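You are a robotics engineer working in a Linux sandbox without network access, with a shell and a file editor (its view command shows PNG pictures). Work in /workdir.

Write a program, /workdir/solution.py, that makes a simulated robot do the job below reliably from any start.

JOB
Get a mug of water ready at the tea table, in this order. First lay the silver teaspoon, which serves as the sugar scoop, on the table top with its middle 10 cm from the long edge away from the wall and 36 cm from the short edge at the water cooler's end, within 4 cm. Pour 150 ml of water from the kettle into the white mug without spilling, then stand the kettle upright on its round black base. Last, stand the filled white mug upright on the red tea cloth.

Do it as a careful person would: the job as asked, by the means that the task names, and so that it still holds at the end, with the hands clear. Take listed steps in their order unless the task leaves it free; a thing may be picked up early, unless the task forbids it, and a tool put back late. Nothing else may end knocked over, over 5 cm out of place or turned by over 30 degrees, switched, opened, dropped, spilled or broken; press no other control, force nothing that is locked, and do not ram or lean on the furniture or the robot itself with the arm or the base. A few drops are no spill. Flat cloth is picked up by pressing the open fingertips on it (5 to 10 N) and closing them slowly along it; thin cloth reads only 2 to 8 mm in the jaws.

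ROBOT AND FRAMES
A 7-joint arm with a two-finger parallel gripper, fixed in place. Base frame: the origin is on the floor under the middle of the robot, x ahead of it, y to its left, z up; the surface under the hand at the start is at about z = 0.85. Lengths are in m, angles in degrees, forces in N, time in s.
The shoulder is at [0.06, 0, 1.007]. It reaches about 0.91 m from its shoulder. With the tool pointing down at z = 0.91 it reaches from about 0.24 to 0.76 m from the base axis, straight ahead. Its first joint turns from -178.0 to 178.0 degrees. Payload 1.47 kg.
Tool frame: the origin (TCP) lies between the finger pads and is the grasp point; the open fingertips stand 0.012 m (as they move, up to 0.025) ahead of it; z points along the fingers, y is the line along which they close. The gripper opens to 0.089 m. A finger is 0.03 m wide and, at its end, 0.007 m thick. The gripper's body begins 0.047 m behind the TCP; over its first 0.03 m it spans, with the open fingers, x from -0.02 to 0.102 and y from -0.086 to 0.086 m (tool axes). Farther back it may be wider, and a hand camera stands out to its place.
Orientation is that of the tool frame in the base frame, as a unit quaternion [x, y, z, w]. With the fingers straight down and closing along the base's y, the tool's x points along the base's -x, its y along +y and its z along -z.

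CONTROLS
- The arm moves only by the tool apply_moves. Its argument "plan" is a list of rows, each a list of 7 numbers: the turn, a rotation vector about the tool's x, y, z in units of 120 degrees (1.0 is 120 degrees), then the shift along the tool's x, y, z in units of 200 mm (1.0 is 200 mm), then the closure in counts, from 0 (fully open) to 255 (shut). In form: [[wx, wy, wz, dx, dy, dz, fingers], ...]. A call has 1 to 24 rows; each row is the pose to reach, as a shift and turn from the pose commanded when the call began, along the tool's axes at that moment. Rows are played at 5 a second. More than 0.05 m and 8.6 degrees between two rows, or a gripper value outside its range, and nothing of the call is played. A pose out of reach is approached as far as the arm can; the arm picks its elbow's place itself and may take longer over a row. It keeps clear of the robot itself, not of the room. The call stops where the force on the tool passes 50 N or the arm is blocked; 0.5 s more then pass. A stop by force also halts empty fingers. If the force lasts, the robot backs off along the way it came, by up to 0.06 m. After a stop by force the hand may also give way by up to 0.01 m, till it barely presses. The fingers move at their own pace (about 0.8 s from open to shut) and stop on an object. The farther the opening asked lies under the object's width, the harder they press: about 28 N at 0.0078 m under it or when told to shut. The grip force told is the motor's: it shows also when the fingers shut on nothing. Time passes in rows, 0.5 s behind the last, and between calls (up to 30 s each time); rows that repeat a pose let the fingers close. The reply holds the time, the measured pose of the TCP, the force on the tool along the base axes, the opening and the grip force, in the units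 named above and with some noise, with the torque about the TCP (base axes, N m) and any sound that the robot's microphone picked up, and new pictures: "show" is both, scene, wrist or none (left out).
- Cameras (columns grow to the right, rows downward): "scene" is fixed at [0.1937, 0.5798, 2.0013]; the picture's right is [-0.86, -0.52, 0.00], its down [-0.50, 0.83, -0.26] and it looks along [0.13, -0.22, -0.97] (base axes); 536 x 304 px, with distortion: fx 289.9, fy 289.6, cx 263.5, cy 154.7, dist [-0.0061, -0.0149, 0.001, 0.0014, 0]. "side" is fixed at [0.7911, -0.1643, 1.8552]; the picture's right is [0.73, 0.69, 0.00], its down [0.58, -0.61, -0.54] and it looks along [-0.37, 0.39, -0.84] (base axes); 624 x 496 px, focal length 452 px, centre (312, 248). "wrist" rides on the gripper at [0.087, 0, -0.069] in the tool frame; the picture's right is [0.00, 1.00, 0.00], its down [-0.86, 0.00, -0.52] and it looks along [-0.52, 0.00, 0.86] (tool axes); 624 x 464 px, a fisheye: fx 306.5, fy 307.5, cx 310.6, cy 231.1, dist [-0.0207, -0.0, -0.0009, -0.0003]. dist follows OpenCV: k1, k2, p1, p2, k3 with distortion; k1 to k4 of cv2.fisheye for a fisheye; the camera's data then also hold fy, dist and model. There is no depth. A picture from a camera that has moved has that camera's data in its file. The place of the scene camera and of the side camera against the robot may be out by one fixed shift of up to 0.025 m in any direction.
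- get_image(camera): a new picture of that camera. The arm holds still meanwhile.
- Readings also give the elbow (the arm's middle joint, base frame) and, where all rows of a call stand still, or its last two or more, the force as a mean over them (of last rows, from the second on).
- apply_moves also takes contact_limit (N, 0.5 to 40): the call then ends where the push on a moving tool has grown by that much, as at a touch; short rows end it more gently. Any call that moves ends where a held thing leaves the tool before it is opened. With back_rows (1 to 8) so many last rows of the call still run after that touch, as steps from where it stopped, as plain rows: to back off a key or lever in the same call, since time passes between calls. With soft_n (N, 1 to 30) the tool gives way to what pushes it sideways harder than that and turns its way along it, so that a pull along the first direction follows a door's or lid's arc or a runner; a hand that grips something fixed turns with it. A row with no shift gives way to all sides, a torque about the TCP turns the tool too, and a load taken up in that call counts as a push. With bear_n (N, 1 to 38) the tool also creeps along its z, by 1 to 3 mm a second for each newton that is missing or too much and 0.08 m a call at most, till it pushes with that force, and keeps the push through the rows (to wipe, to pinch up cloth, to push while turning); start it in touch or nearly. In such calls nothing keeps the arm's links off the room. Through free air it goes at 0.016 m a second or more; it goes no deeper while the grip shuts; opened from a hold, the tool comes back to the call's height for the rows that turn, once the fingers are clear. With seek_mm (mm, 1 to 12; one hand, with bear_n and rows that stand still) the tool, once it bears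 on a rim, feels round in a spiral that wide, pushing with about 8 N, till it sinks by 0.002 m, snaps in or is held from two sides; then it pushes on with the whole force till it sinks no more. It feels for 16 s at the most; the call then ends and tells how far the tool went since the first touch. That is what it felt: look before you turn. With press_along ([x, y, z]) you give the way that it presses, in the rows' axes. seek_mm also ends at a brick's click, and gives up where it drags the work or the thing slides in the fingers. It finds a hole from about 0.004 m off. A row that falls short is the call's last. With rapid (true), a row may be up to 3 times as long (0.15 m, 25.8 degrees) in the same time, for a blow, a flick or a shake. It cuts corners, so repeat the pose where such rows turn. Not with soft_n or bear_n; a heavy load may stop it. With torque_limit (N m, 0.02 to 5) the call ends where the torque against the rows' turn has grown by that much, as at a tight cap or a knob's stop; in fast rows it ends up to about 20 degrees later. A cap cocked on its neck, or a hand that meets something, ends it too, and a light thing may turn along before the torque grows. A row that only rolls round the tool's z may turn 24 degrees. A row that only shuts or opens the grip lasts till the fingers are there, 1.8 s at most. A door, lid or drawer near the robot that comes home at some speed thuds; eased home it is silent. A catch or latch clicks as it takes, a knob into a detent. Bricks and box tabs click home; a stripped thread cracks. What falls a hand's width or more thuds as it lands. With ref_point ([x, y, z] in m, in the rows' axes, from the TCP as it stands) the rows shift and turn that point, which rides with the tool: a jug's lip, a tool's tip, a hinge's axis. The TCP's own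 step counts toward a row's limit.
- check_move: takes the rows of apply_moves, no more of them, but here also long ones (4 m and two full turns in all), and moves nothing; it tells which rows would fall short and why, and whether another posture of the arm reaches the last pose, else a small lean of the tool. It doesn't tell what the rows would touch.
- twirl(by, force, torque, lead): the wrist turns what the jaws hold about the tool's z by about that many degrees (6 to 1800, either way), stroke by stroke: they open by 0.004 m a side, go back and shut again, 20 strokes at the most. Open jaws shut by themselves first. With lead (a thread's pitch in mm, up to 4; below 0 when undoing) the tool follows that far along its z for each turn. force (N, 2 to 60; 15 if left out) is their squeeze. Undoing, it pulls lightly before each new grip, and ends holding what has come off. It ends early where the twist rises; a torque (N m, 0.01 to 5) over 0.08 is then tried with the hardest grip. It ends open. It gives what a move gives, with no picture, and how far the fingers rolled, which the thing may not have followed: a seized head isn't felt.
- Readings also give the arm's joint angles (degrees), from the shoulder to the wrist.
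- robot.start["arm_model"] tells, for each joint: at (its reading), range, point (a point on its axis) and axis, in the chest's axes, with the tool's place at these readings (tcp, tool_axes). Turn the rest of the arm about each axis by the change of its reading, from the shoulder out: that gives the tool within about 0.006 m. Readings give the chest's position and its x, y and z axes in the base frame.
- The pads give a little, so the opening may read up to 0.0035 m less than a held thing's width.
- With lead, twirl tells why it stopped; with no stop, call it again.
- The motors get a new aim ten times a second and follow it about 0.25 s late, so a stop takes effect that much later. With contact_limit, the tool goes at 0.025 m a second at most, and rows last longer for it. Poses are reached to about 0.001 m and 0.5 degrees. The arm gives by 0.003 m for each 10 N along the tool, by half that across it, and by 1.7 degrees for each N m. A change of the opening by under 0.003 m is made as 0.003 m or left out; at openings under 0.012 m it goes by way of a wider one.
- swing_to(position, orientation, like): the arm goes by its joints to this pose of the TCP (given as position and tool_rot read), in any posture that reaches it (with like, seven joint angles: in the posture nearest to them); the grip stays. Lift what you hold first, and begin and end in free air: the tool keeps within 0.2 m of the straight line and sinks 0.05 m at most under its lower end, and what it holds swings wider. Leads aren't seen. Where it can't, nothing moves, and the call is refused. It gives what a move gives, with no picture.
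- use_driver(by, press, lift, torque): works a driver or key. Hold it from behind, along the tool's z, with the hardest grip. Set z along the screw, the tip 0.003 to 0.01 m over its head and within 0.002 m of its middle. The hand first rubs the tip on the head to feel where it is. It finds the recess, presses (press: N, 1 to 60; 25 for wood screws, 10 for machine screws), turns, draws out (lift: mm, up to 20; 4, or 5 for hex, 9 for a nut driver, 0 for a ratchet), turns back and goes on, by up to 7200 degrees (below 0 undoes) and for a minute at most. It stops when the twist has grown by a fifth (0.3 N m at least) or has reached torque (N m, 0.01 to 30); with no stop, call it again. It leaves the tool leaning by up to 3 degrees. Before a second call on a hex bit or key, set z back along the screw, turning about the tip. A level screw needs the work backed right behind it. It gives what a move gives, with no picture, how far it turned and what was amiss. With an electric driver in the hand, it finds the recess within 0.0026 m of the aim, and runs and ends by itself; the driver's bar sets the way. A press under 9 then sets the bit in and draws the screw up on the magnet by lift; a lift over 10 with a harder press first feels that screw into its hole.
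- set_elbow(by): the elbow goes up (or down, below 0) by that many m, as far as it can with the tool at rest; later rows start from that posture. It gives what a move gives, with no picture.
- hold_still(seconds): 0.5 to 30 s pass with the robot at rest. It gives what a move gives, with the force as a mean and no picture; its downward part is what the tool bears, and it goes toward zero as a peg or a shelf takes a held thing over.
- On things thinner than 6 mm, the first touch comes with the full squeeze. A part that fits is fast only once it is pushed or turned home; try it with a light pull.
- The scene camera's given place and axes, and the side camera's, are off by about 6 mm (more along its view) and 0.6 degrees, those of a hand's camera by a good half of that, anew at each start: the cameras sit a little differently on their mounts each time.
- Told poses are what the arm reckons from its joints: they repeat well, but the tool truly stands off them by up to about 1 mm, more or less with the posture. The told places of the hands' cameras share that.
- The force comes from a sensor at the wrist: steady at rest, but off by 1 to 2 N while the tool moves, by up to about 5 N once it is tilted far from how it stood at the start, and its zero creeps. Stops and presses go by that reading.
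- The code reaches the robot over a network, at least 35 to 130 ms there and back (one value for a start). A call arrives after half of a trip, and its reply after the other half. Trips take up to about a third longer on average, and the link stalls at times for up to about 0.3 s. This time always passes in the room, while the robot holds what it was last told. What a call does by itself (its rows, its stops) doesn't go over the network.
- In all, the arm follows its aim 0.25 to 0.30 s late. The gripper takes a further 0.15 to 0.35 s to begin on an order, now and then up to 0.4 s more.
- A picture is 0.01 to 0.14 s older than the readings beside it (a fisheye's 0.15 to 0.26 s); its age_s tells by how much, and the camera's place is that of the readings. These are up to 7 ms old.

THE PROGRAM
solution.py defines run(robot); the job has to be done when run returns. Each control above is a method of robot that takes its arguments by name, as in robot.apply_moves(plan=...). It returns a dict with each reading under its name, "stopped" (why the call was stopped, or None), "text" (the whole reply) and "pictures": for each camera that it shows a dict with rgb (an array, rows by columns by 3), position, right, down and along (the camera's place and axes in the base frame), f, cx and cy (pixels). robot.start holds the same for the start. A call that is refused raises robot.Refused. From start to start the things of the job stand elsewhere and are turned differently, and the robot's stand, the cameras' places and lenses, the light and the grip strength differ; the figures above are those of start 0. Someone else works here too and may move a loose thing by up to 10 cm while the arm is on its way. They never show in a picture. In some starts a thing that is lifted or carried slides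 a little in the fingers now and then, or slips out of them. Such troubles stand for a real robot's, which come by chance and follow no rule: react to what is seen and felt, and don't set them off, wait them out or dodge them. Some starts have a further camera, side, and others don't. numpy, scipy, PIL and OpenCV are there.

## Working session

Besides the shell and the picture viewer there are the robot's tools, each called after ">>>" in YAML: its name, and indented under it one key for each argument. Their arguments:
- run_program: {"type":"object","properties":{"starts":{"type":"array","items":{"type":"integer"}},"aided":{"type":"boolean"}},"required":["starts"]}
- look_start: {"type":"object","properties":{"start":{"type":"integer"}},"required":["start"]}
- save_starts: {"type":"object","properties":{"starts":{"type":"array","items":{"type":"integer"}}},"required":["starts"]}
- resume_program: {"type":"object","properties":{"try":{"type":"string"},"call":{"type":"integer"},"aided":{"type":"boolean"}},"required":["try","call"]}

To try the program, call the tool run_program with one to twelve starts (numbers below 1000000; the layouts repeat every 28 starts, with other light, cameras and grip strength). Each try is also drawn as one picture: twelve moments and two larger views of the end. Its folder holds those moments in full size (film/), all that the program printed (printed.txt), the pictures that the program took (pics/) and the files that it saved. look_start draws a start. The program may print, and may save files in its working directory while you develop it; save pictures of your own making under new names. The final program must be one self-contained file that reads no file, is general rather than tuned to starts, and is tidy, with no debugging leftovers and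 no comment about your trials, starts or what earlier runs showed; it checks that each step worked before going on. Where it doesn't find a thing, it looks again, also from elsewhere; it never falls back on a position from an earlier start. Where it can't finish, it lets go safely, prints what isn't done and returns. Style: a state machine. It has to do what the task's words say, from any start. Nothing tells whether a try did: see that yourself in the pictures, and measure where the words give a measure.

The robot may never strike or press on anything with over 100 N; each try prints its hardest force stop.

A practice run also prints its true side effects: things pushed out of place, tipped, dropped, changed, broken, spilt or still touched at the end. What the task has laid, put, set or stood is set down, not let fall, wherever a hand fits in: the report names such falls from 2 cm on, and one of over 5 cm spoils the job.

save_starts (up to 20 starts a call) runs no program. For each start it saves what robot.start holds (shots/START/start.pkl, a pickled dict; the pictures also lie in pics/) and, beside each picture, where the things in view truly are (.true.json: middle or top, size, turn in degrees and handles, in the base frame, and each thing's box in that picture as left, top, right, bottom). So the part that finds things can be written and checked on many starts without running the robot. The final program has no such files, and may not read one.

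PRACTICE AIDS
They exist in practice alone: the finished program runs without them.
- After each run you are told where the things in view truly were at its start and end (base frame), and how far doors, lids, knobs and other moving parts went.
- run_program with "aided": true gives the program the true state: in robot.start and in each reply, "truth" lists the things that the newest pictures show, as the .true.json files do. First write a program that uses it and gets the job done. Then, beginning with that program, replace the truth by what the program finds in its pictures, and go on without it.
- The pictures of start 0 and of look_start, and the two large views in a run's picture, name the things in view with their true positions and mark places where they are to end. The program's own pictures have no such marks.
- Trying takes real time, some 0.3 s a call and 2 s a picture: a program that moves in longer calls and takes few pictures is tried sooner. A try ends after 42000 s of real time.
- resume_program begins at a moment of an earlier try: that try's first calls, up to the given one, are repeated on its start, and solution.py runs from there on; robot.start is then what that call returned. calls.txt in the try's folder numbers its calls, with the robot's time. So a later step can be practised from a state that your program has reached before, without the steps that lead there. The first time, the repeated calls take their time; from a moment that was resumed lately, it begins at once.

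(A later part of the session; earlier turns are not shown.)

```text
   m t128.00 tilt 79.84 true 79.6 load 14.010 gone 135 pend 43
   m t129.10 tilt 79.84 true 79.6 load 13.920 gone 144 pend 34
   poured 150 onset 73.4
   in hand [-7. -0.  6.] err lip [-3.  5.  4.] foot [-4. -2.  4.]
>> seat_kettle call 71 t 136.4
   sight above base q0.98 shift 1 err 2,2/0
   in hand [ 0. -3.  2.] err lip [-2. 19.  4.] foot [-2. 19.  5.]
   touch kettle True z 3.4
   seated [ 3. -2. 16.] tilt 0
>> survey call 79 t 159.0
   swing off [-0. -0.  0.  0. -0. -0.  0.]
   swing off [ 3.  0. -2. -0. -1. -0.  1.]
   swing off [-1. -0.  0.  0.  0. -0. -0.]
   found spoon 2,2/0 mug 0,0/0 kettle -1,2/1 base 2,1/0 cloth ? others 3 
>> take_mug call 90 t 179.0
   sight close mug q0.73 shift 1 err 0,-0/0
   gauge 144 meter 150
   sight between mug q0.30 shift 1 err -0,-1/0
>> set_mug call 97 t 193.2
   touch mug True z 0.9
>> survey call 102 t 215.0
   found spoon 5,5/0 mug 3,0/5 kettle -1,3/1 base 2,1/0 cloth ? others 3 
Done, with about 144 ml of water in the mug.
calls 108 sim 223.4 cpu 32 wall 7167

start 128: the program ran to its end; ended at 232 s after 107 calls; force stops 0; side effects: none; picture: runs/019_start128/film.png
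truly, at the start (base frame, m): teaspoon middle [0.531, 0.241, 0.951], turned -135.0 degrees; tea table top top [0.569, 0.357, 0.85], turned -45.0 degrees; kettle middle [0.421, 0.676, 0.948], turned -42.0 degrees; mug middle [0.518, 0.228, 0.897], turned -135.0 degrees; kettle base middle [0.252, 0.558, 0.861], turned 123.0 degrees; tea cloth middle [0.717, 0.078, 0.851], its own corners [[0.573, 0.089, 0.851], [0.727, -0.063, 0.851], [0.855, 0.064, 0.851], [0.701, 0.216, 0.851]], 100% lying open
truly, at the end (base frame, m): teaspoon middle [0.41, 0.338, 0.857], turned -136.0 degrees; tea table top top [0.569, 0.357, 0.85], turned -45.0 degrees; kettle middle [0.283, 0.556, 0.964], turned -10.0 degrees; mug middle [0.711, 0.065, 0.898], turned -135.0 degrees; kettle base middle [0.252, 0.558, 0.861], turned 123.0 degrees; tea cloth middle [0.717, 0.078, 0.851], its own corners [[0.573, 0.089, 0.851], [0.727, -0.063, 0.851], [0.855, 0.064, 0.851], [0.701, 0.216, 0.851]], 100% lying open; kettle lid middle [0.256, 0.561, 1.065], turned to -0.0 degrees (shut 0.0, open 82.0); kettle switch middle [0.29, 0.456, 0.888], turned to 0.0 degrees (shut 0.0, open 14.0)
truly, parts that move: kettle lid turns from 0 (shut) to 82 (open) degrees: -0 at the start, -0 to -0 on the way, -0 at the end; kettle switch turns from 0 (shut) to 14 (open) degrees: -0 at the start, -0 to -0 on the way, 0 at the end
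,0/1
   sight between spoon q0.85 shift 2 err -0,-2/-0
>> lay_spoon call 16 t 35.5
   touch spoon True z -0.5
>> survey call 21 t 47.1
   found spoon 1,1/-0 mug -1,-1/0 kettle -2,-0/1 base 2,0/-0 cloth ? others 3 
>> take_kettle call 28 t 59.0
   sight lift q0.72 shift 4 err -1,-4/2
   sight lift q0.66 shift 2 err -1,-3/1
   in hand [ 2. -8. -1.] err lip [ 1. -4.  4.] foot [-2.  4.  2.]
   in hand [ 1. -8. -1.] err lip [ 1. -3.  2.] foot [-1.  4.  1.]
   weight 12.71 slope 7
>> pour call 41 t 87.2
   pour plan room 0.026 yaw -10 h 0.13
   in hand [ 2. -9. -1.] err lip [ 1. -3.  3.] foot [-2.  5.  2.]
   sight above mug q0.80 shift 1 err -2,-1/0
   in hand [ 1. -1. -3.] err lip [ 1. -1. -1.] foot [ 2.  5. -1.]
   in hand [ 2.  0. -3.] err lip [ 1. -1. -1.] foot [ 1.  4. -1.]
   m t111.00 tilt 68.51 true 68.7 load 13.220 gone 0 pend -178
   m t114.80 tilt 76.44 true 76.4 load 13.340 gone 7 pend 21
   m t116.00 tilt 76.44 true 76.4 load 13.370 gone 2 pend -6
   m t118.30 tilt 80.37 true 79.7 load 12.720 gone 42 pend 77
   m t119.50 tilt 80.37 true 80.2 load 12.510 gone 62 pend 54
   m t120.60 tilt 80.37 true 80.2 load 12.370 gone 77 pend 42
   m t121.70 tilt 80.37 true 80.2 load 12.260 gone 89 pend 34
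   m t122.90 tilt 80.37 true 80.2 load 12.160 gone 99 pend 28
   m t125.10 tilt 81.78 true 81.3 load 11.970 gone 119 pend 48
   m t126.20 tilt 81.78 true 81.3 load 11.860 gone 129 pend 38
   m t127.30 tilt 81.78 true 81.3 load 11.810 gone 136 pend 30
   m t128.50 tilt 81.78 true 81.3 load 11.760 gone 142 pend 24
   m t129.60 tilt 81.78 true 81.3 load 11.720 gone 145 pend 20
   poured 150 onset 74.8
   in hand [ 2.  0. -3.] err lip [ 1. -3.  1.] foot [0. 4. 1.]
>> seat_kettle call 69 t 139.2
   sight above base q1.00 shift 1 err 3,1/-0
   in hand [ 1.  0. -2.] err lip [ 0. -4.  1.] foot [-0.  2.  1.]
   touch kettle True z 1.7
   seated [ 4.  3. 16.] tilt 0
>> survey call 77 t 158.9
   swing off [-4. -0.  4.  0.  1. -0. -1.]
   swing off [-1. -0.  1.  0.  0. -0.  0.]
   swing off [-4. -0.  3.  0.  1. -0. -1.]
   found spoon 0,1/-1 mug -1,-2/0 kettle -1,-2/1 base 2,0/-0 cloth ? others 3 
>> take_mug call 88 t 180.3
   sight close mug q0.73 shift 1 err -1,-2/0
   gauge 157 meter 150
   sight between mug q0.40 shift 1 err -1,-3/0
>> set_mug call 95 t 200.2
   touch mug True z 7.3
>> survey call 100 t 221.3
   found spoon -1,-1/0 mug 1,-2/-5 kettle -1,-2/1 base 2,0/-0 cloth ? others 3 
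Done, with about 157 ml of water in the mug.
calls 107 sim 231.4 cpu 34 wall 8077

start 130: the program ran to its end; ended at 230 s after 110 calls; force stops 0; side effects: none; picture: runs/019_start130/film.png
truly, at the start (base frame, m): teaspoon middle [0.435, 0.137, 0.951], turned -135.0 degrees; tea table top top [0.463, 0.322, 0.85], turned -45.0 degrees; kettle middle [0.394, 0.408, 0.948], turned -135.0 degrees; mug middle [0.422, 0.124, 0.897], turned -135.0 degrees; kettle base middle [0.156, 0.559, 0.861], turned -55.0 degrees; tea cloth middle [0.611, 0.042, 0.851], its own corners [[0.467, 0.054, 0.851], [0.621, -0.098, 0.851], [0.749, 0.028, 0.851], [0.595, 0.181, 0.851]], 100% lying open; lid middle [0.792, 0.156, 1.017], turned -45.0 degrees; mug middle [0.643, 0.261, 0.897], turned -25.0 degrees; kettle lid middle [0.414, 0.428, 1.049], turned to -0.0 degrees (shut 0.0, open 82.0); glass storage jar middle [0.792, 0.156, 0.932], turned -45.0 degrees; mug middle [0.545, 0.362, 0.897], turned -135.0 degrees
truly, at the end (base frame, m): teaspoon middle [0.293, 0.298, 0.857], turned 179.0 degrees; tea table top top [0.463, 0.322, 0.85], turned -45.0 degrees; kettle middle [0.152, 0.533, 0.964], turned -105.0 degrees; mug middle [0.601, 0.032, 0.898], turned -135.0 degrees; kettle base middle [0.156, 0.56, 0.861], turned -55.0 degrees; tea cloth middle [0.611, 0.042, 0.851], its own corners [[0.467, 0.054, 0.851], [0.621, -0.098, 0.851], [0.749, 0.028, 0.851], [0.595, 0.181, 0.851]], 100% lying open; kettle lid middle [0.159, 0.56, 1.065], turned to -0.0 degrees (shut 0.0, open 82.0); kettle switch middle [0.052, 0.534, 0.888], turned to 0.0 degrees (shut 0.0, open 14.0)
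truly, parts that move: kettle lid turns from 0 (shut) to 82 (open) degrees: -0 at the start, -0 to -0 on the way, -0 at the end; kettle switch turns from 0 (shut) to 14 (open) degrees: -0 at the start, -0 to -0 on the way, 0 at the end
   touch spoon True z -0.1
>> survey call 23 t 53.3
   found spoon 1,0/1 mug -0,-2/5 kettle 2,1/-0 base 2,1/0 cloth ? others 3 
>> take_kettle call 30 t 66.0
   swing off [-1.  0.  1.  0.  0.  0. -0.]
   sight lift q0.79 shift 3 err -1,2/2
   sight lift q0.69 shift 0 err -1,2/2
   in hand [ 1. -7.  1.] err lip [ 1. -4.  3.] foot [-2.  4.  2.]
   in hand [ 1. -8.  0.] err lip [ 0. -3.  3.] foot [-2.  3.  2.]
   weight 13.64 slope 7
>> pour call 45 t 107.3
   pour plan room 0.004 yaw -133 h 0.06
   in hand [-0. -9. -0.] err lip [-0. -5. -0.] foot [-0. -3. -0.]
   sight above mug q0.94 shift 1 err -1,-2/5
   in hand [ 1.  0. -1.] err lip [-0. -2.  2.] foot [-1.  5.  1.]
   sight above mug q0.89 shift 1 err -0,-2/5
   in hand [ 1.  0. -1.] err lip [-0. -0. -0.] foot [-0.  9. -0.]
   m t121.20 tilt 66.99 true 67.0 load 13.380 gone 0 pend -145
   m t123.90 tilt 73.91 true 73.6 load 13.270 gone 11 pend 34
   m t125.00 tilt 73.91 true 73.6 load 13.210 gone 14 pend 25
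   m t126.10 tilt 73.91 true 73.6 load 13.110 gone 28 pend 27
   m t127.20 tilt 73.91 true 73.6 load 13.090 gone 30 pend 21
   m t128.20 tilt 73.91 true 73.6 load 13.030 gone 36 pend 19
   m t130.50 tilt 77.30 true 77.5 load 12.750 gone 75 pend 76
   m t131.60 tilt 77.30 true 77.5 load 12.540 gone 96 pend 56
   m t132.70 tilt 77.30 true 77.5 load 12.360 gone 111 pend 44
   m t133.80 tilt 77.30 true 77.5 load 12.310 gone 120 pend 34
   m t134.90 tilt 77.30 true 77.5 load 12.180 gone 127 pend 29
   m t136.80 tilt 77.88 true 76.9 load 12.040 gone 139 pend 33
   m t137.90 tilt 77.88 true 77.4 load 12.040 gone 144 pend 25
   poured 150 onset 72.1
   in hand [ 1.  0. -1.] err lip [ 0. -4.  2.] foot [-2.  3.  2.]
>> seat_kettle call 72 t 145.7
   sight above base q1.00 shift 0 err 1,1/0
   in hand [ 1. -2. -1.] err lip [ 0. -4.  1.] foot [-1.  4.  1.]
   touch kettle True z 1.6
   seated [ 3. -0. 16.] tilt 0
>> survey call 81 t 165.2
   swing off [-0. -2. -1.  0.  2. -2. -1.]
   swing off [ 1. -0. -1.  0.  0. -0.  0.]
   swing off [-1.  0.  1.  0.  0.  0. -0.]
   found spoon 5,0/1 mug -0,-2/5 kettle 1,3/-0 base 2,-0/0 cloth ? others 3 
>> take_mug call 92 t 188.3
   sight close mug q0.77 shift 1 err -1,-2/5
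   gauge 157 meter 150
   sight between mug q0.52 shift 1 err 0,-3/5
>> set_mug call 99 t 202.3
   touch mug True z 2.0
>> survey call 104 t 221.3
   found spoon 0,-0/1 mug 0,-1/0 kettle 1,2/-0 base 2,-0/0 cloth ? others 3 
Done, with about 157 ml of water in the mug.
calls 110 sim 229.8 cpu 39 wall 7338

start 119: the program ran to its end; ended at 224 s after 106 calls; force stops 0; side effects: none; picture: runs/019_start119/film.png
truly, at the start (base frame, m): teaspoon middle [0.538, 0.234, 0.951], turned -135.0 degrees; tea table top top [0.569, 0.357, 0.85], turned -45.0 degrees; kettle middle [0.497, 0.505, 0.948], turned -135.0 degrees; mug middle [0.525, 0.221, 0.897], turned -135.0 degrees; kettle base middle [0.344, 0.646, 0.861], turned -45.0 degrees; tea cloth middle [0.717, 0.078, 0.851], its own corners [[0.573, 0.089, 0.851], [0.727, -0.063, 0.851], [0.855, 0.064, 0.851], [0.701, 0.216, 0.851]], 100% lying open
truly, at the end (base frame, m): teaspoon middle [0.408, 0.34, 0.857], turned -150.0 degrees; tea table top top [0.569, 0.357, 0.85], turned -45.0 degrees; kettle middle [0.329, 0.623, 0.964], turned -121.0 degrees; mug middle [0.709, 0.07, 0.898], turned -135.0 degrees; kettle base middle [0.344, 0.646, 0.861], turned -45.0 degrees; tea cloth middle [0.717, 0.078, 0.851], its own corners [[0.573, 0.089, 0.851], [0.727, -0.063, 0.851], [0.855, 0.064, 0.851], [0.701, 0.216, 0.851]], 100% lying open; kettle lid middle [0.344, 0.647, 1.065], turned to -0.0 degrees (shut 0.0, open 82.0)
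truly, parts that move: kettle lid turns from 0 (shut) to 82 (open) degrees: -0 at the start, -0 to -0 on the way, -0 at the end; kettle switch turns from 0 (shut) to 14 (open) degrees: -0 at the start, -0 to -0 on the way, 0 at the end; water cooler cold paddle turns from 0 (shut) to 22 (open) degrees: -0 at the start, -0 to -0 on the way, -0 at the end
 sight close spoon q0.87 shift 1 err 1,2/1
   sight between spoon q0.77 shift 3 err -1,-0/-0
>> lay_spoon call 16 t 33.7
   touch spoon True z -0.4
>> survey call 21 t 45.4
   found spoon -1,3/1 mug -1,1/0 kettle 1,3/0 base -1,1/0 cloth ? others 3 
>> take_kettle call 28 t 56.5
   [text] 32 out of reach, approached as far as the arm can: row 1
   sight lift q0.75 shift 5 err 1,-2/-2
   sight lift q0.57 shift 2 err 1,0/-1
   in hand [ 1. -8. -0.] err lip [1. 2. 4.] foot [-2.  0.  3.]
   in hand [ 1. -8. -1.] err lip [0. 2. 3.] foot [-1. -0.  3.]
   weight 13.56 slope 7
>> pour call 43 t 89.7
   pour plan room 0.030 yaw -107 h 0.13
   in hand [-0. -9. -1.] err lip [-1.  1.  2.] foot [-2. -7.  2.]
   sight above mug q0.92 shift 1 err -1,1/0
   in hand [ 0. -1.  0.] err lip [-0.  1. -1.] foot [ 1. -4.  0.]
   sight above mug q0.78 shift 1 err -1,1/0
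   in hand [-1.  1.  0.] err lip [0. 1. 1.] foot [-1. -6.  0.]
   m t107.60 tilt 66.63 true 66.4 load 11.340 gone 0 pend -162
   m t110.50 tilt 74.00 true 74.2 load 11.200 gone 11 pend 33
   m t111.60 tilt 74.00 true 74.2 load 11.200 gone 4 pend 2
   m t112.60 tilt 74.00 true 74.2 load 11.160 gone 7 pend 7
   m t113.70 tilt 74.00 true 74.2 load 11.110 gone 13 pend 13
   m t114.80 tilt 74.00 true 74.2 load 11.100 gone 16 pend 12
   m t117.00 tilt 77.52 true 77.4 load 10.970 gone 49 pend 77
   m t118.10 tilt 77.52 true 77.4 load 10.790 gone 67 pend 56
   m t119.20 tilt 77.52 true 77.4 load 10.680 gone 78 pend 43
   m t120.30 tilt 77.52 true 77.4 load 10.560 gone 89 pend 35
   m t121.30 tilt 77.52 true 77.4 load 10.460 gone 97 pend 30
   m t123.40 tilt 79.64 true 79.6 load 10.300 gone 122 pend 64
   m t124.50 tilt 79.64 true 79.6 load 10.130 gone 138 pend 49
   poured 150 onset 72.4
   in hand [-1.  0.  0.] err lip [-0.  2.  3.] foot [-3. -5.  2.]
>> seat_kettle call 71 t 132.3
   sight above base q0.98 shift 1 err -1,2/0
   in hand [-1. -1.  1.] err lip [-0.  2.  2.] foot [-1. -4.  2.]
   touch kettle True z 2.6
   seated [-1.  1. 16.] tilt 0
>> survey call 79 t 150.5
   found spoon -0,3/1 mug -2,1/0 kettle -1,3/0 base -1,1/0 cloth ? others 3 
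>> take_mug call 86 t 164.3
   sight close mug q0.88 shift 3 err -2,-2/0
   gauge 165 meter 150
   sight between mug q0.52 shift 2 err -1,-0/0
>> set_mug call 94 t 188.9
   touch mug True z 1.4
>> survey call 99 t 209.3
   found spoon -1,3/-0 mug -0,2/0 kettle -0,4/0 base -1,1/0 cloth ? others 3 
Done, with about 165 ml of water in the mug.
calls 106 sim 223.4 cpu 33 wall 7840

start 121: the program ran to its end; ended at 235 s after 107 calls; force stops 0; side effects: none; picture: runs/019_start121/film.png
truly, at the start (base frame, m): teaspoon middle [0.471, 0.172, 0.951], turned -135.0 degrees; tea table top top [0.498, 0.357, 0.85], turned -45.0 degrees; kettle middle [0.43, 0.444, 0.948], turned -135.0 degrees; mug middle [0.458, 0.159, 0.897], turned -135.0 degrees; kettle base middle [0.191, 0.567, 0.861], turned -153.0 degrees; tea cloth middle [0.646, 0.078, 0.851], its own corners [[0.502, 0.089, 0.851], [0.656, -0.063, 0.851], [0.784, 0.064, 0.851], [0.63, 0.216, 0.851]], 100% lying open; kettle lid middle [0.45, 0.463, 1.049], turned to -0.0 degrees (shut 0.0, open 82.0); mug middle [0.581, 0.397, 0.897], turned -135.0 degrees; kettle switch middle [0.344, 0.495, 0.872], turned to -0.0 degrees (shut 0.0, open 14.0); mug middle [0.678, 0.297, 0.897], turned -25.0 degrees
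truly, at the end (base frame, m): teaspoon middle [0.331, 0.335, 0.857], turned 179.0 degrees; tea table top top [0.498, 0.357, 0.85], turned -45.0 degrees; kettle middle [0.179, 0.542, 0.964], turned -120.0 degrees; mug middle [0.637, 0.07, 0.898], turned -134.0 degrees; kettle base middle [0.191, 0.567, 0.861], turned -153.0 degrees; tea cloth middle [0.646, 0.078, 0.851], its own corners [[0.502, 0.089, 0.851], [0.656, -0.063, 0.851], [0.784, 0.064, 0.851], [0.63, 0.216, 0.851]], 100% lying open; kettle lid middle [0.194, 0.566, 1.065], turned to -0.0 degrees (shut 0.0, open 82.0); kettle switch middle [0.084, 0.571, 0.888], turned to 0.0 degrees (shut 0.0, open 14.0)
truly, parts that move: kettle lid turns from 0 (shut) to 82 (open) degrees: -0 at the start, -0 to -0 on the way, -0 at the end; kettle switch turns from 0 (shut) to 14 (open) degrees: -0 at the start, -0 to -0 on the way, 0 at the end
.65 shift 1 err 1,1/0
>> lay_spoon call 16 t 34.0
   touch spoon True z -0.2
>> survey call 21 t 46.1
   found spoon -0,3/1 mug -0,1/0 kettle 2,3/-0 base 1,2/0 cloth ? others 3 
>> take_kettle call 28 t 59.0
   swing off [ 1.  0. -1.  0. -0.  0.  0.]
   sight lift q0.74 shift 4 err 1,-1/-1
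   sight lift q0.58 shift 1 err 1,0/-0
   in hand [ -0. -11.   0.] err lip [-0.  1.  4.] foot [-3. -3.  2.]
   in hand [  0. -13.  -0.] err lip [-0.  3.  3.] foot [-3. -2.  2.]
   weight 12.46 slope 7
>> pour call 43 t 101.5
   pour plan room 0.013 yaw -91 h 0.13
   in hand [  1. -33.  22.] err lip [  4. -70. -25.] foot [ 18. -30. -15.]
   sight above mug q0.89 shift 1 err -0,0/0
   in hand [ -3. -12.  15.] err lip [0. 1. 4.] foot [-4. -8.  3.]
   sight above mug q0.70 shift 1 err -0,0/0
   in hand [-0.  0. 18.] err lip [-0.  4.  3.] foot [ -3. -11.   2.]
   m t126.40 tilt 58.40 true 59.7 load 12.440 gone 0 pend -485
   m t130.90 tilt 76.77 true 76.9 load 12.180 gone 13 pend 34
   m t132.10 tilt 76.77 true 76.9 load 12.200 gone 2 pend -5
   m t134.70 tilt 80.80 true 79.7 load 11.970 gone 33 pend 71
   m t135.80 tilt 80.80 true 79.7 load 11.860 gone 35 pend 44
   m t137.00 tilt 80.80 true 79.7 load 11.710 gone 53 pend 37
   m t138.10 tilt 80.80 true 79.7 load 11.630 gone 63 pend 31
   m t139.30 tilt 80.80 true 79.7 load 11.510 gone 74 pend 26
   m t141.40 tilt 82.90 true 81.9 load 11.200 gone 99 pend 61
   m t142.60 tilt 82.90 true 81.9 load 11.080 gone 113 pend 45
   m t143.70 tilt 82.90 true 82.0 load 10.980 gone 122 pend 36
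   m t144.90 tilt 82.90 true 82.0 load 10.960 gone 128 pend 27
   m t146.20 tilt 82.90 true 81.9 load 10.900 gone 133 pend 22
   m t148.20 tilt 83.58 true 82.5 load 10.850 gone 143 pend 30
   poured 150 onset 75.5
   in hand [-0. -6.  6.] err lip [-0.  8.  3.] foot [ -5. -11.   2.]
>> seat_kettle call 74 t 156.3
   sight above base q1.00 shift 0 err 1,3/0
   in hand [ -1. -11.  12.] err lip [1. 8. 8.] foot [ -9. -20.   6.]
   touch kettle True z 1.8
   seated [ 2. -1. 16.] tilt 0
>> survey call 82 t 180.0
   found spoon 1,3/1 mug -1,1/5 kettle 2,4/-1 base 1,2/0 cloth ? others 3 
>> take_mug call 89 t 192.9
   sight close mug q0.64 shift 1 err -1,0/5
   gauge 156 meter 150
   sight between mug q0.40 shift 1 err -1,-0/5
>> set_mug call 96 t 207.2
   touch mug True z 1.2
>> survey call 101 t 226.3
   found spoon 1,2/0 mug 1,1/-1 kettle 2,4/-1 base 1,2/0 cloth ? others 3 
Done, with about 156 ml of water in the mug.
calls 107 sim 234.9 cpu 44 wall 8022

start 133: the program ran to its end; ended at 224 s after 106 calls; force stops 0; side effects: none; picture: runs/019_start133/film.png
truly, at the start (base frame, m): teaspoon middle [0.55, 0.222, 0.951], turned -135.0 degrees; tea table top top [0.569, 0.357, 0.85], turned -45.0 degrees; kettle middle [0.509, 0.493, 0.948], turned -135.0 degrees; mug middle [0.537, 0.209, 0.897], turned -135.0 degrees; kettle base middle [0.287, 0.586, 0.861], turned 169.0 degrees; tea cloth middle [0.717, 0.078, 0.851], its own corners [[0.573, 0.089, 0.851], [0.727, -0.063, 0.851], [0.855, 0.064, 0.851], [0.701, 0.216, 0.851]], 100% lying open
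truly, at the end (base frame, m): teaspoon middle [0.41, 0.338, 0.857], turned -151.0 degrees; tea table top top [0.569, 0.357, 0.85], turned -45.0 degrees; kettle middle [0.273, 0.562, 0.964], turned -122.0 degrees; mug middle [0.709, 0.064, 0.898], turned -135.0 degrees; kettle base middle [0.287, 0.586, 0.861], turned 169.0 degrees; tea cloth middle [0.717, 0.078, 0.851], its own corners [[0.573, 0.089, 0.851], [0.727, -0.063, 0.851], [0.855, 0.064, 0.851], [0.701, 0.216, 0.851]], 100% lying open; kettle lid middle [0.289, 0.586, 1.065], turned to -0.0 degrees (shut 0.0, open 82.0); kettle switch middle [0.179, 0.594, 0.888], turned to 0.0 degrees (shut 0.0, open 14.0)
truly, parts that move: kettle lid turns from 0 (shut) to 82 (open) degrees: -0 at the start, -0 to -0 on the way, -0 at the end; kettle switch turns from 0 (shut) to 14 (open) degrees: -0 at the start, -0 to -0 on the way, 0 at the end
81 shift 4 err -1,-3/0
>> lay_spoon call 16 t 32.8
   touch spoon True z -0.5
>> survey call 21 t 44.4
   found spoon 1,2/2 mug -0,-1/0 kettle 2,2/-0 base 2,0/-0 cloth ? others 3 
>> take_kettle call 28 t 56.2
   swing off [ 0. -0.  0.  0. -0. -0.  0.]
   [text] 33 out of reach, approached as far as the arm can: row 1
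   sight lift q0.69 shift 4 err 3,-2/-2
   sight lift q0.62 shift 3 err 1,1/-1
   in hand [  0. -11.   0.] err lip [-0.  3.  4.] foot [-4. -2.  2.]
   in hand [  0. -13.   0.] err lip [-1.  4.  2.] foot [-2. -2.  2.]
   weight 13.41 slope 7
>> pour call 44 t 87.2
   pour plan room 0.024 yaw -107 h 0.13
   in hand [ -0. -15.   1.] err lip [-2.  2.  0.] foot [-0. -4.  1.]
   sight above mug q0.88 shift 1 err -1,-1/0
   in hand [-1. -1.  2.] err lip [-1.  3.  2.] foot [-2. -7.  2.]
   sight above mug q0.77 shift 0 err 0,-1/0
   in hand [-1.  1.  3.] err lip [-1.  2.  2.] foot [-3. -6.  1.]
   m t105.80 tilt 65.92 true 66.4 load 14.480 gone 0 pend -194
   m t109.40 tilt 74.58 true 75.3 load 14.060 gone 20 pend 55
   m t110.50 tilt 74.58 true 75.3 load 13.950 gone 27 pend 39
   m t111.60 tilt 74.58 true 75.3 load 13.870 gone 35 pend 31
   m t112.70 tilt 74.58 true 75.3 load 13.780 gone 44 pend 26
   m t113.70 tilt 74.58 true 75.3 load 13.780 gone 46 pend 21
   m t116.20 tilt 77.93 true 78.0 load 13.370 gone 86 pend 75
   m t117.20 tilt 77.93 true 78.0 load 13.170 gone 106 pend 56
   m t118.30 tilt 77.93 true 78.0 load 13.050 gone 119 pend 42
   m t119.40 tilt 77.93 true 78.0 load 12.930 gone 129 pend 34
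   m t120.50 tilt 77.93 true 78.0 load 12.840 gone 137 pend 29
   m t121.50 tilt 77.93 true 78.0 load 12.820 gone 141 pend 24
   m t122.60 tilt 77.93 true 78.0 load 12.770 gone 145 pend 20
   poured 150 onset 72.8
   in hand [ 0. -5.  2.] err lip [-0.  5.  4.] foot [-5. -3.  2.]
>> seat_kettle call 71 t 130.9
   sight above base q1.00 shift 0 err 2,0/-0
   in hand [  1. -12.   7.] err lip [-1.  2.  3.] foot [-3. -7.  2.]
   touch kettle True z 1.9
   seated [ 1. -1. 16.] tilt 0
>> survey call 79 t 152.0
   found spoon 2,1/0 mug 0,-2/0 kettle 3,2/-1 base 2,0/-0 cloth ? others 3 
>> take_mug call 86 t 164.5
   sight close mug q0.88 shift 2 err -1,-1/0
   gauge 165 meter 150
   sight between mug q0.45 shift 2 err 1,-2/0
>> set_mug call 94 t 189.9
   touch mug True z 1.4
>> survey call 99 t 209.9
   found spoon 2,1/2 mug 1,-1/0 kettle 3,1/-1 base 2,0/-0 cloth ? others 3 
Done, with about 165 ml of water in the mug.
calls 106 sim 224.0 cpu 32 wall 7968

start 132: the program ran to its end; ended at 221 s after 103 calls; force stops 0; side effects: none; picture: runs/019_start132/film.png
truly, at the start (base frame, m): teaspoon middle [0.509, 0.14, 0.951], turned -135.0 degrees; tea table top top [0.534, 0.322, 0.85], turned -45.0 degrees; kettle middle [0.468, 0.412, 0.948], turned -135.0 degrees; mug middle [0.496, 0.127, 0.897], turned -135.0 degrees; kettle base middle [0.235, 0.543, 0.861], turned 100.0 degrees; tea cloth middle [0.682, 0.042, 0.851], its own corners [[0.537, 0.054, 0.851], [0.692, -0.099, 0.851], [0.82, 0.028, 0.851], [0.665, 0.181, 0.851]], 100% lying open; kettle lid middle [0.489, 0.431, 1.049], turned to -0.0 degrees (shut 0.0, open 82.0)
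truly, at the end (base frame, m): teaspoon middle [0.377, 0.305, 0.857], turned 180.0 degrees; tea table top top [0.534, 0.322, 0.85], turned -45.0 degrees; kettle middle [0.226, 0.515, 0.964], turned -113.0 degrees; mug middle [0.675, 0.03, 0.898], turned -135.0 degrees; kettle base middle [0.235, 0.543, 0.861], turned 100.0 degrees; tea cloth middle [0.682, 0.042, 0.851], its own corners [[0.537, 0.054, 0.851], [0.692, -0.099, 0.851], [0.82, 0.028, 0.851], [0.665, 0.18, 0.851]], 100% lying open; kettle lid middle [0.237, 0.54, 1.065], turned to -0.0 degrees (shut 0.0, open 82.0); kettle switch middle [0.128, 0.53, 0.888], turned to 0.0 degrees (shut 0.0, open 14.0)
truly, parts that move: kettle lid turns from 0 (shut) to 82 (open) degrees: -0 at the start, -0 to -0 on the way, -0 at the end; kettle switch turns from 0 (shut) to 14 (open) degrees: -0 at the start, -0 to -0 on the way, 0 at the end
0 cloth ? others 3 
>> take_spoon call 9 t 14.1
   sight close spoon q0.79 shift 2 err 1,-1/0
   sight between spoon q0.59 shift 2 err -0,-3/-0
>> lay_spoon call 16 t 36.4
   touch spoon True z -0.6
>> survey call 21 t 48.8
   found spoon 1,0/-0 mug 1,-1/0 kettle 4,0/-0 base 2,-1/-0 cloth ? others 3 
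>> take_kettle call 28 t 61.0
   swing off [ 0. -0. -0.  0. -0. -0.  0.]
   sight lift q0.78 shift 5 err 5,-4/-3
   sight lift q0.82 shift 3 err 4,-2/-1
   in hand [  0. -14.   1.] err lip [-0.  2.  2.] foot [-3. -3.  1.]
   in hand [  1. -19.   6.] err lip [-1.  2.  0.] foot [-1. -3.  0.]
   weight 13.35 slope 7
>> pour call 43 t 99.5
   pour plan room 0.018 yaw -108 h 0.13
   in hand [  1. -20.   5.] err lip [-1. -0. -2.] foot [ 1. -9. -1.]
   sight above mug q0.94 shift 0 err 1,-1/0
   in hand [ 1. -4.  8.] err lip [-0.  5.  2.] foot [ -2. -10.   2.]
   sight above mug q0.83 shift 0 err 1,-1/0
   in hand [ 2.  0. 10.] err lip [-1.  1.  1.] foot [-3. -8. -0.]
   m t119.70 tilt 64.07 true 64.3 load 13.490 gone 0 pend -251
   m t123.00 tilt 74.78 true 75.3 load 13.450 gone 10 pend 32
   m t124.10 tilt 74.78 true 75.3 load 13.320 gone 28 pend 39
   m t125.20 tilt 74.78 true 75.3 load 13.250 gone 35 pend 31
   m t126.30 tilt 74.78 true 75.3 load 13.150 gone 45 pend 27
   m t127.40 tilt 74.78 true 75.3 load 13.100 gone 52 pend 23
   m t129.70 tilt 77.75 true 77.5 load 13.010 gone 87 pend 71
   m t130.80 tilt 77.75 true 77.5 load 12.870 gone 103 pend 52
   m t131.90 tilt 77.75 true 77.5 load 12.790 gone 111 pend 39
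   m t133.00 tilt 77.75 true 77.5 load 12.720 gone 117 pend 30
   m t134.10 tilt 77.75 true 77.5 load 12.630 gone 124 pend 25
   m t136.00 tilt 78.87 true 78.1 load 12.500 gone 139 pend 42
   poured 151 onset 73.0
   in hand [ 1. -9.  6.] err lip [-0.  0.  2.] foot [ -1. -10.   2.]
>> seat_kettle call 70 t 143.8
   sight above base q1.00 shift 1 err 2,0/-0
   in hand [  7. -17.  11.] err lip [ 0.  1. -3.] foot [ 3.  2. -1.]
   touch kettle True z 0.6
   seated [ 2. -3. 16.] tilt 0
>> survey call 78 t 164.8
   found spoon 1,1/0 mug 0,-1/0 kettle 2,2/-1 base 2,-1/-0 cloth ? others 3 
>> take_mug call 85 t 177.9
   sight close mug q0.73 shift 1 err 0,-2/0
   gauge 145 meter 151
   sight between mug q0.25 shift 0 err 1,-2/0
>> set_mug call 92 t 193.0
   touch mug True z 1.3
>> survey call 97 t 212.1
   found spoon 2,1/-1 mug 1,-2/0 kettle 3,1/-1 base 2,-1/-0 cloth ? others 3 
Done, with about 145 ml of water in the mug.
calls 103 sim 220.6 cpu 41 wall 7549
```

```bash
cd /workdir; cp -r runs/019_* data/; cp -r src src_019; ls data/019_start124 | head -20; for s in 124 114 125; do echo "== $s"; cat data/019_start$s/printed.txt | cut -c1-170 | head -95 | grep -v "^   m t" ; done
```

```text
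calls.txt
film
film.png
log.pkl
pics
printed.txt
solution.py
== 124
>> survey call 0 t 0.0
   found spoon -0,1/0 mug -1,-1/0 kettle 1,-0/-0 base -1,-0/0 cloth ? others 3 
>> take_spoon call 9 t 12.4
   sight close spoon q0.90 shift 1 err -0,-0/0
   sight between spoon q0.77 shift 3 err -2,-2/-0
>> lay_spoon call 16 t 30.5
   touch spoon True z -0.4
>> survey call 21 t 42.3
   found spoon -1,-1/1 mug -1,-1/0 kettle 1,0/-0 base 0,1/0 cloth ? others 3 
>> take_kettle call 28 t 53.6
   swing off [ 0.  0. -0. -0. -0.  0.  0.]
   sight lift q0.88 shift 3 err 1,-2/-1
   sight lift q0.77 shift 0 err 1,-2/-1
   in hand [ 1. -8. -2.] err lip [2. 2. 3.] foot [-2. -0.  2.]
   in hand [ 1. -8. -2.] err lip [1. 3. 3.] foot [-2. -3.  2.]
   weight 12.94 slope 14
>> pour call 43 t 95.9
   pour plan room 0.014 yaw -166 h 0.06
   in hand [ 1. -8. -2.] err lip [-0.  4.  3.] foot [-3. -1.  2.]
   sight above mug q0.88 shift 2 err -0,0/0
   in hand [-0.  0. -1.] err lip [-1.  2. -2.] foot [ 1. -6. -1.]
   sight above mug q0.84 shift 2 err -1,0/0
   in hand [-7.  0.  1.] err lip [-0.  1. -2.] foot [  1. -28.   1.]
   poured 150 onset 74.1
   in hand [-2.  0.  4.] err lip [-1.  5.  1.] foot [-2.  4.  1.]
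>> seat_kettle call 69 t 139.8
   sight above base q0.88 shift 1 err 1,1/0
   in hand [-6. -2.  2.] err lip [-2.  3. -2.] foot [ -1. -16.  -1.]
   touch kettle True z -0.6
   seated [-0.  4. 16.] tilt 0
>> survey call 77 t 159.6
   swing off [ 1. -0. -1.  0.  0.  0.  0.]
   swing off [ 0. -0. -0.  0.  0. -0.  0.]
   found spoon 0,-0/-0 mug -1,-2/0 kettle 0,-3/-2 base 0,1/0 cloth ? others 3 
>> take_mug call 87 t 178.8
   sight close mug q0.72 shift 2 err -2,-3/0
   gauge 117 meter 150
>> survey call 90 t 184.5
   found spoon 1,0/0 mug -1,-2/0 kettle -0,-4/-2 base 0,1/0 cloth ? others 3 
>> take_kettle call 96 t 193.4
   sight lift q0.75 shift 1 err 1,-3/-1
   sight lift q0.57 shift 1 err 2,-2/-0
   in hand [ 1. -6. -1.] err lip [-1.  2.  2.] foot [-2. -3.  1.]
   in hand [ 1. -6. -1.] err lip [-0.  1.  2.] foot [-1. -2.  2.]
   weight 11.95 slope 25
>> pour call 109 t 222.1
   pour plan room 0.011 yaw -162 h 0.13
   in hand [ 1. -7. -3.] err lip [-1.  4.  1.] foot [-1. -7.  1.]
   sight above mug q0.72 shift 2 err -0,0/0
   in hand [ 2.  0. -1.] err lip [-1.  2. -0.] foot [-1. -1. -0.]
   sight above mug q0.78 shift 2 err -1,0/0
   in hand [-1.  0. -1.] err lip [-1.  1. -1.] foot [ 0. -9. -1.]
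   poured 150 onset 77.0
   in hand [ 2.  0. -1.] err lip [-1.  3.  2.] foot [-2.  0.  1.]
>> seat_kettle call 140 t 268.7
   sight above base q0.88 shift 1 err 1,1/0
   in hand [ 2. -0. -1.] err lip [0. 0. 3.] foot [-2. -2.  2.]
   touch kettle True z 2.6
   seated [ 0.  1. 16.] tilt 0
>> survey call 148 t 288.6
   found spoon -0,0/0 mug -1,-2/0 kettle 2,-1/-1 base 0,1/0 cloth ? others 3 
>> take_mug call 155 t 300.0
   sight close mug q0.69 shift 2 err -2,-3/0
   sight between mug q0.45 shift 0 err -2,-4/0
>> set_mug call 161 t 313.3
   touch mug True z 0.9
>> survey call 166 t 333.4
   found spoon 2,1/1 mug -1,-1/5 kettle 2,-1/-1 base 0,1/0 cloth ? others 3 
Done, with about 150 ml of water in the mug.
== 114
>> survey call 0 t 0.0
   found spoon 2,3/0 mug -0,2/5 kettle 2,3/-0 base 2,2/0 cloth ? others 3 
>> take_spoon call 9 t 13.1
   sight close spoon q0.90 shift 0 err 2,3/0
   sight between spoon q0.79 shift 1 err 2,4/0
>> lay_spoon call 16 t 32.3
   touch spoon True z -0.1
>> survey call 21 t 44.7
   found spoon 2,3/-0 mug -0,2/-5 kettle 2,3/-0 base 2,3/0 cloth ? others 3 
>> take_kettle call 28 t 57.0
   swing off [ 1.  0. -0.  0. -0. -0.  0.]
   sight lift q0.73 shift 3 err 0,1/-0
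   sight lift q0.43 shift 1 err 1,-0/-1
   in hand [  3. -12.  -3.] err lip [0. 1. 5.] foot [-2. -3.  4.]
   in hand [  4. -13.  -5.] err lip [-0.  1.  3.] foot [-1. -4.  3.]
   weight 13.29 slope 25
>> pour call 43 t 91.5
   pour plan room 0.019 yaw 165 h 0.13
   in hand [  4. -16.  -6.] err lip [-1. -2. -0.] foot [  1. -10.   1.]
   sight above mug q0.92 shift 1 err 1,2/-5
   in hand [ 2. -2. -4.] err lip [ 1. -1.  1.] foot [  1. -10.   2.]
   in hand [ 6.  1. -4.] err lip [ 1. -1.  3.] foot [-0.  2.  2.]
   poured 150 onset 73.1
   in hand [ 7. -7. -7.] err lip [1. 1. 3.] foot [-0.  2.  3.]
>> seat_kettle call 66 t 138.1
   sight above base q1.00 shift 1 err 2,2/0
   [text] 69 out of reach, approached as far as the arm can: row 5 (row 5: the arm would meet the robot's body; short by 0.019 m and 3.0 degrees)
SEAT_KETTLE: a move was cut short (the tool is off its way)
>> recover call 69 t 146.4
   [text] 70 out of reach, approached as far as the arm can: row 3 (row 3: the arm would meet the robot's body; short by 0.012 m and 0.0 degrees)
RECOVER: a move was cut short (the tool is off its way)
>> recover call 70 t 148.2
   [text] 71 out of reach, approached as far as the arm can: row 2 (row 2: the arm would meet the robot's body; short by 0.012 m and 0.0 degrees)
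RECOVER: a move was cut short (the tool is off its way)
>> recover call 71 t 149.9
   in hand [  8. -11.  -9.] err lip [1. 0. 2.] foot [ 1. -1.  2.]
   touch kettle True z 2.6
>> survey call 77 t 164.8
   swing off [ 1. -0. -0.  1. -2. -0.  2.]
   swing off [ 0.  0.  0. -0.  0.  0. -0.]
   swing off [-4. -0.  2.  0.  1. -0. -1.]
   found spoon 1,3/-0 mug 0,2/-5 kettle 1,2/0 base 2,3/0 cloth ? others 3 
>> take_kettle call 88 t 186.4
   swing off [-5. -0.  4.  0.  1. -0. -1.]
   sight lift q0.74 shift 1 err 0,1/-1
   sight lift q0.42 shift 1 err -0,0/-1
   in hand [ -1. -12.  -1.] err lip [1. 0. 3.] foot [-2. -7.  2.]
   in hand [ -1. -13.   0.] err lip [-0.  0.  3.] foot [-1. -5.  2.]
   weight 12.03 slope 7
>> seat_kettle call 104 t 223.3
   in hand [ -2. -13.   0.] err lip [0. 1. 3.] foot [-1. -5.  2.]
   touch kettle True z 2.3
   [text] 111 out of reach, approached as far as the arm can: row 4 (row 4: the arm would meet the robot's body; short by 0.008 m and 0.0 degrees)
SEAT_KETTLE: a move was cut short (the tool is off its way)
>> recover call 111 t 239.6
>> survey call 111 t 239.6
   swing off [-4.  0.  3.  0.  1. -1. -1.]
   swing off [-1. -0.  1.  0.  0.  0. -0.]
   found spoon 2,2/-0 mug -0,2/5 kettle 0,-1/-1 base 2,2/0 cloth ? others 3 MISSING {'kettle'}
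   found spoon 6,3/-1 mug 1,2/5 kettle 10,-2/-15 base 2,2/0 cloth ? others 3 
>> take_mug call 127 t 267.7
   sight close mug q0.78 shift 1 err -1,2/5
   gauge 140 meter 150
   sight between mug q0.45 shift 1 err -1,1/5
>> set_mug call 134 t 283.0
   touch mug True z 1.7
>> survey call 139 t 302.2
   found spoon 2,2/-1 mug 1,1/-5 kettle 10,-2/-15 base 2,2/0 cloth ? others 3 MISSING {'kettle'}
   found spoon 2,2/-1 mug 2,1/0 kettle 10,-2/-15 base 2,2/0 cloth ? others 3 MISSING {'kettle', 'base'}
   found spoon 2,2/-0 mug 1,1/-5 kettle 10,-2/-15 base 1,2/0 cloth ? others 3 MISSING {'kettle'}
Done, with about 140 ml of water in the mug.
calls 157 sim 330.5 cpu 49 wall 8251
== 125
>> survey call 0 t 0.0
   swing off [-3. -0.  2.  0.  1. -0. -1.]
   found spoon ? mug ? kettle -1,-3/-1 base 0,-1/-0 cloth ? others 3 MISSING {'spoon', 'mug'}
   found spoon 1,-1/-0 mug -0,-2/-5 kettle -1,-5/-1 base 1,-2/-0 cloth ? others 3 
>> take_spoon call 15 t 24.3
   sight close spoon q0.69 shift 0 err 1,-1/0
   sight between spoon q0.71 shift 2 err -1,-2/-0
>> lay_spoon call 22 t 42.7
   touch spoon True z -0.2
>> survey call 27 t 54.1
   found spoon 0,-0/-0 mug 0,-2/0 kettle -1,-4/-1 base 1,-1/-0 cloth ? others 3 
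>> take_kettle call 34 t 65.4
>> make_room call 34 t 65.4
   sight close kettle q0.41 shift 2 err 0,-3/-0
MAKE_ROOM: the kettle is not where it was
>> recover call 37 t 82.2
>> survey call 37 t 82.2
   found spoon 1,-1/0 mug -0,-2/0 kettle -1,-4/-1 base 1,-2/-0 cloth ? others 3 
>> take_kettle call 44 t 94.8
>> make_room call 44 t 94.8
   sight close kettle q0.39 shift 1 err -1,-3/-0
   sight between kettle q0.48 shift 7 err 3,1/-1
>> survey call 55 t 133.2
   found spoon 1,-0/-1 mug -0,-2/0 kettle -0,-3/-0 base 1,2/-0 cloth ? others 3 
>> take_kettle call 62 t 144.5
   swing off [ 0.  0. -0. -0. -0.  0.  0.]
   sight lift q0.77 shift 2 err 2,-2/1
   sight lift q0.50 shift 1 err 1,-2/1
   in hand [-2. -6.  2.] err lip [-0. -2.  1.] foot [-0. -1.  1.]
   in hand [-3. -8.  3.] err lip [-1. -3.  1.] foot [-1. -1.  1.]
   weight 13.32 slope 25
>> pour call 77 t 176.8
   pour plan room 0.017 yaw -29 h 0.13
   in hand [-4. -8.  5.] err lip [ 1. -3.  1.] foot [-0. -1.  1.]
   sight above mug q0.88 shift 1 err 1,-1/0
   in hand [-4. -0.  4.] err lip [ 1. -0. -0.] foot [-0.  1. -1.]
   in hand [-1.  1.  4.] err lip [ 0. -1. -1.] foot [ 1. 12. -1.]
   poured 150 onset 73.1
   in hand [-2. -0.  1.] err lip [ 1. -1.  0.] foot [ 1. -0.  0.]
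>> seat_kettle call 104 t 224.6
   sight above base q1.00 shift 2 err 2,-0/-0
   in hand [-1. -4.  3.] err lip [ 0. -3.  2.] foot [-2.  6.  1.]
   touch kettle True z 0.7
   seated [ 3.  3. 16.] tilt 0
>> survey call 113 t 249.8
   swing off [-6.  0.  6. -0.  1. -1. -1.]
   swing off [-2. -0.  1.  0.  1. -0. -0.]
   swing off [-2. -0.  1.  0.  0. -0. -0.]
   found spoon 5,4/0 mug -0,-2/0 kettle -1,1/1 base 1,2/-0 cloth ? others 3 
>> take_mug call 124 t 269.1
   sight close mug q0.72 shift 1 err -1,-2/0
   gauge 151 meter 150
   sight between mug q0.67 shift 0 err -0,-2/0
>> set_mug call 131 t 283.2
   touch mug True z 1.1
>> survey call 136 t 303.9
   found spoon 5,3/-0 mug 2,-2/0 kettle -1,0/1 base 1,2/-0 cloth ? others 3 
Done, with about 151 ml of water in the mug.
calls 142 sim 312.4 cpu 54 wall 8304
```

```bash
cd /workdir; ls; ls runs | tail -5; wc -l src/*
```

```text
__pycache__
build.sh
data
dev
pics
runs
shots
solution.py
src
src_018
src_019
src_old
start0
019_start130
019_start132
019_start133
019_start136
019_start138
  162 src/a_head.py
  198 src/b_a_views.py
   80 src/b_b_shapes.py
  153 src/b_c_find.py
  491 src/c_plan.py
  184 src/d_arm.py
  188 src/d_eyes.py
  396 src/e_job.py
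   39 src/w_world.py
 1891 total
```

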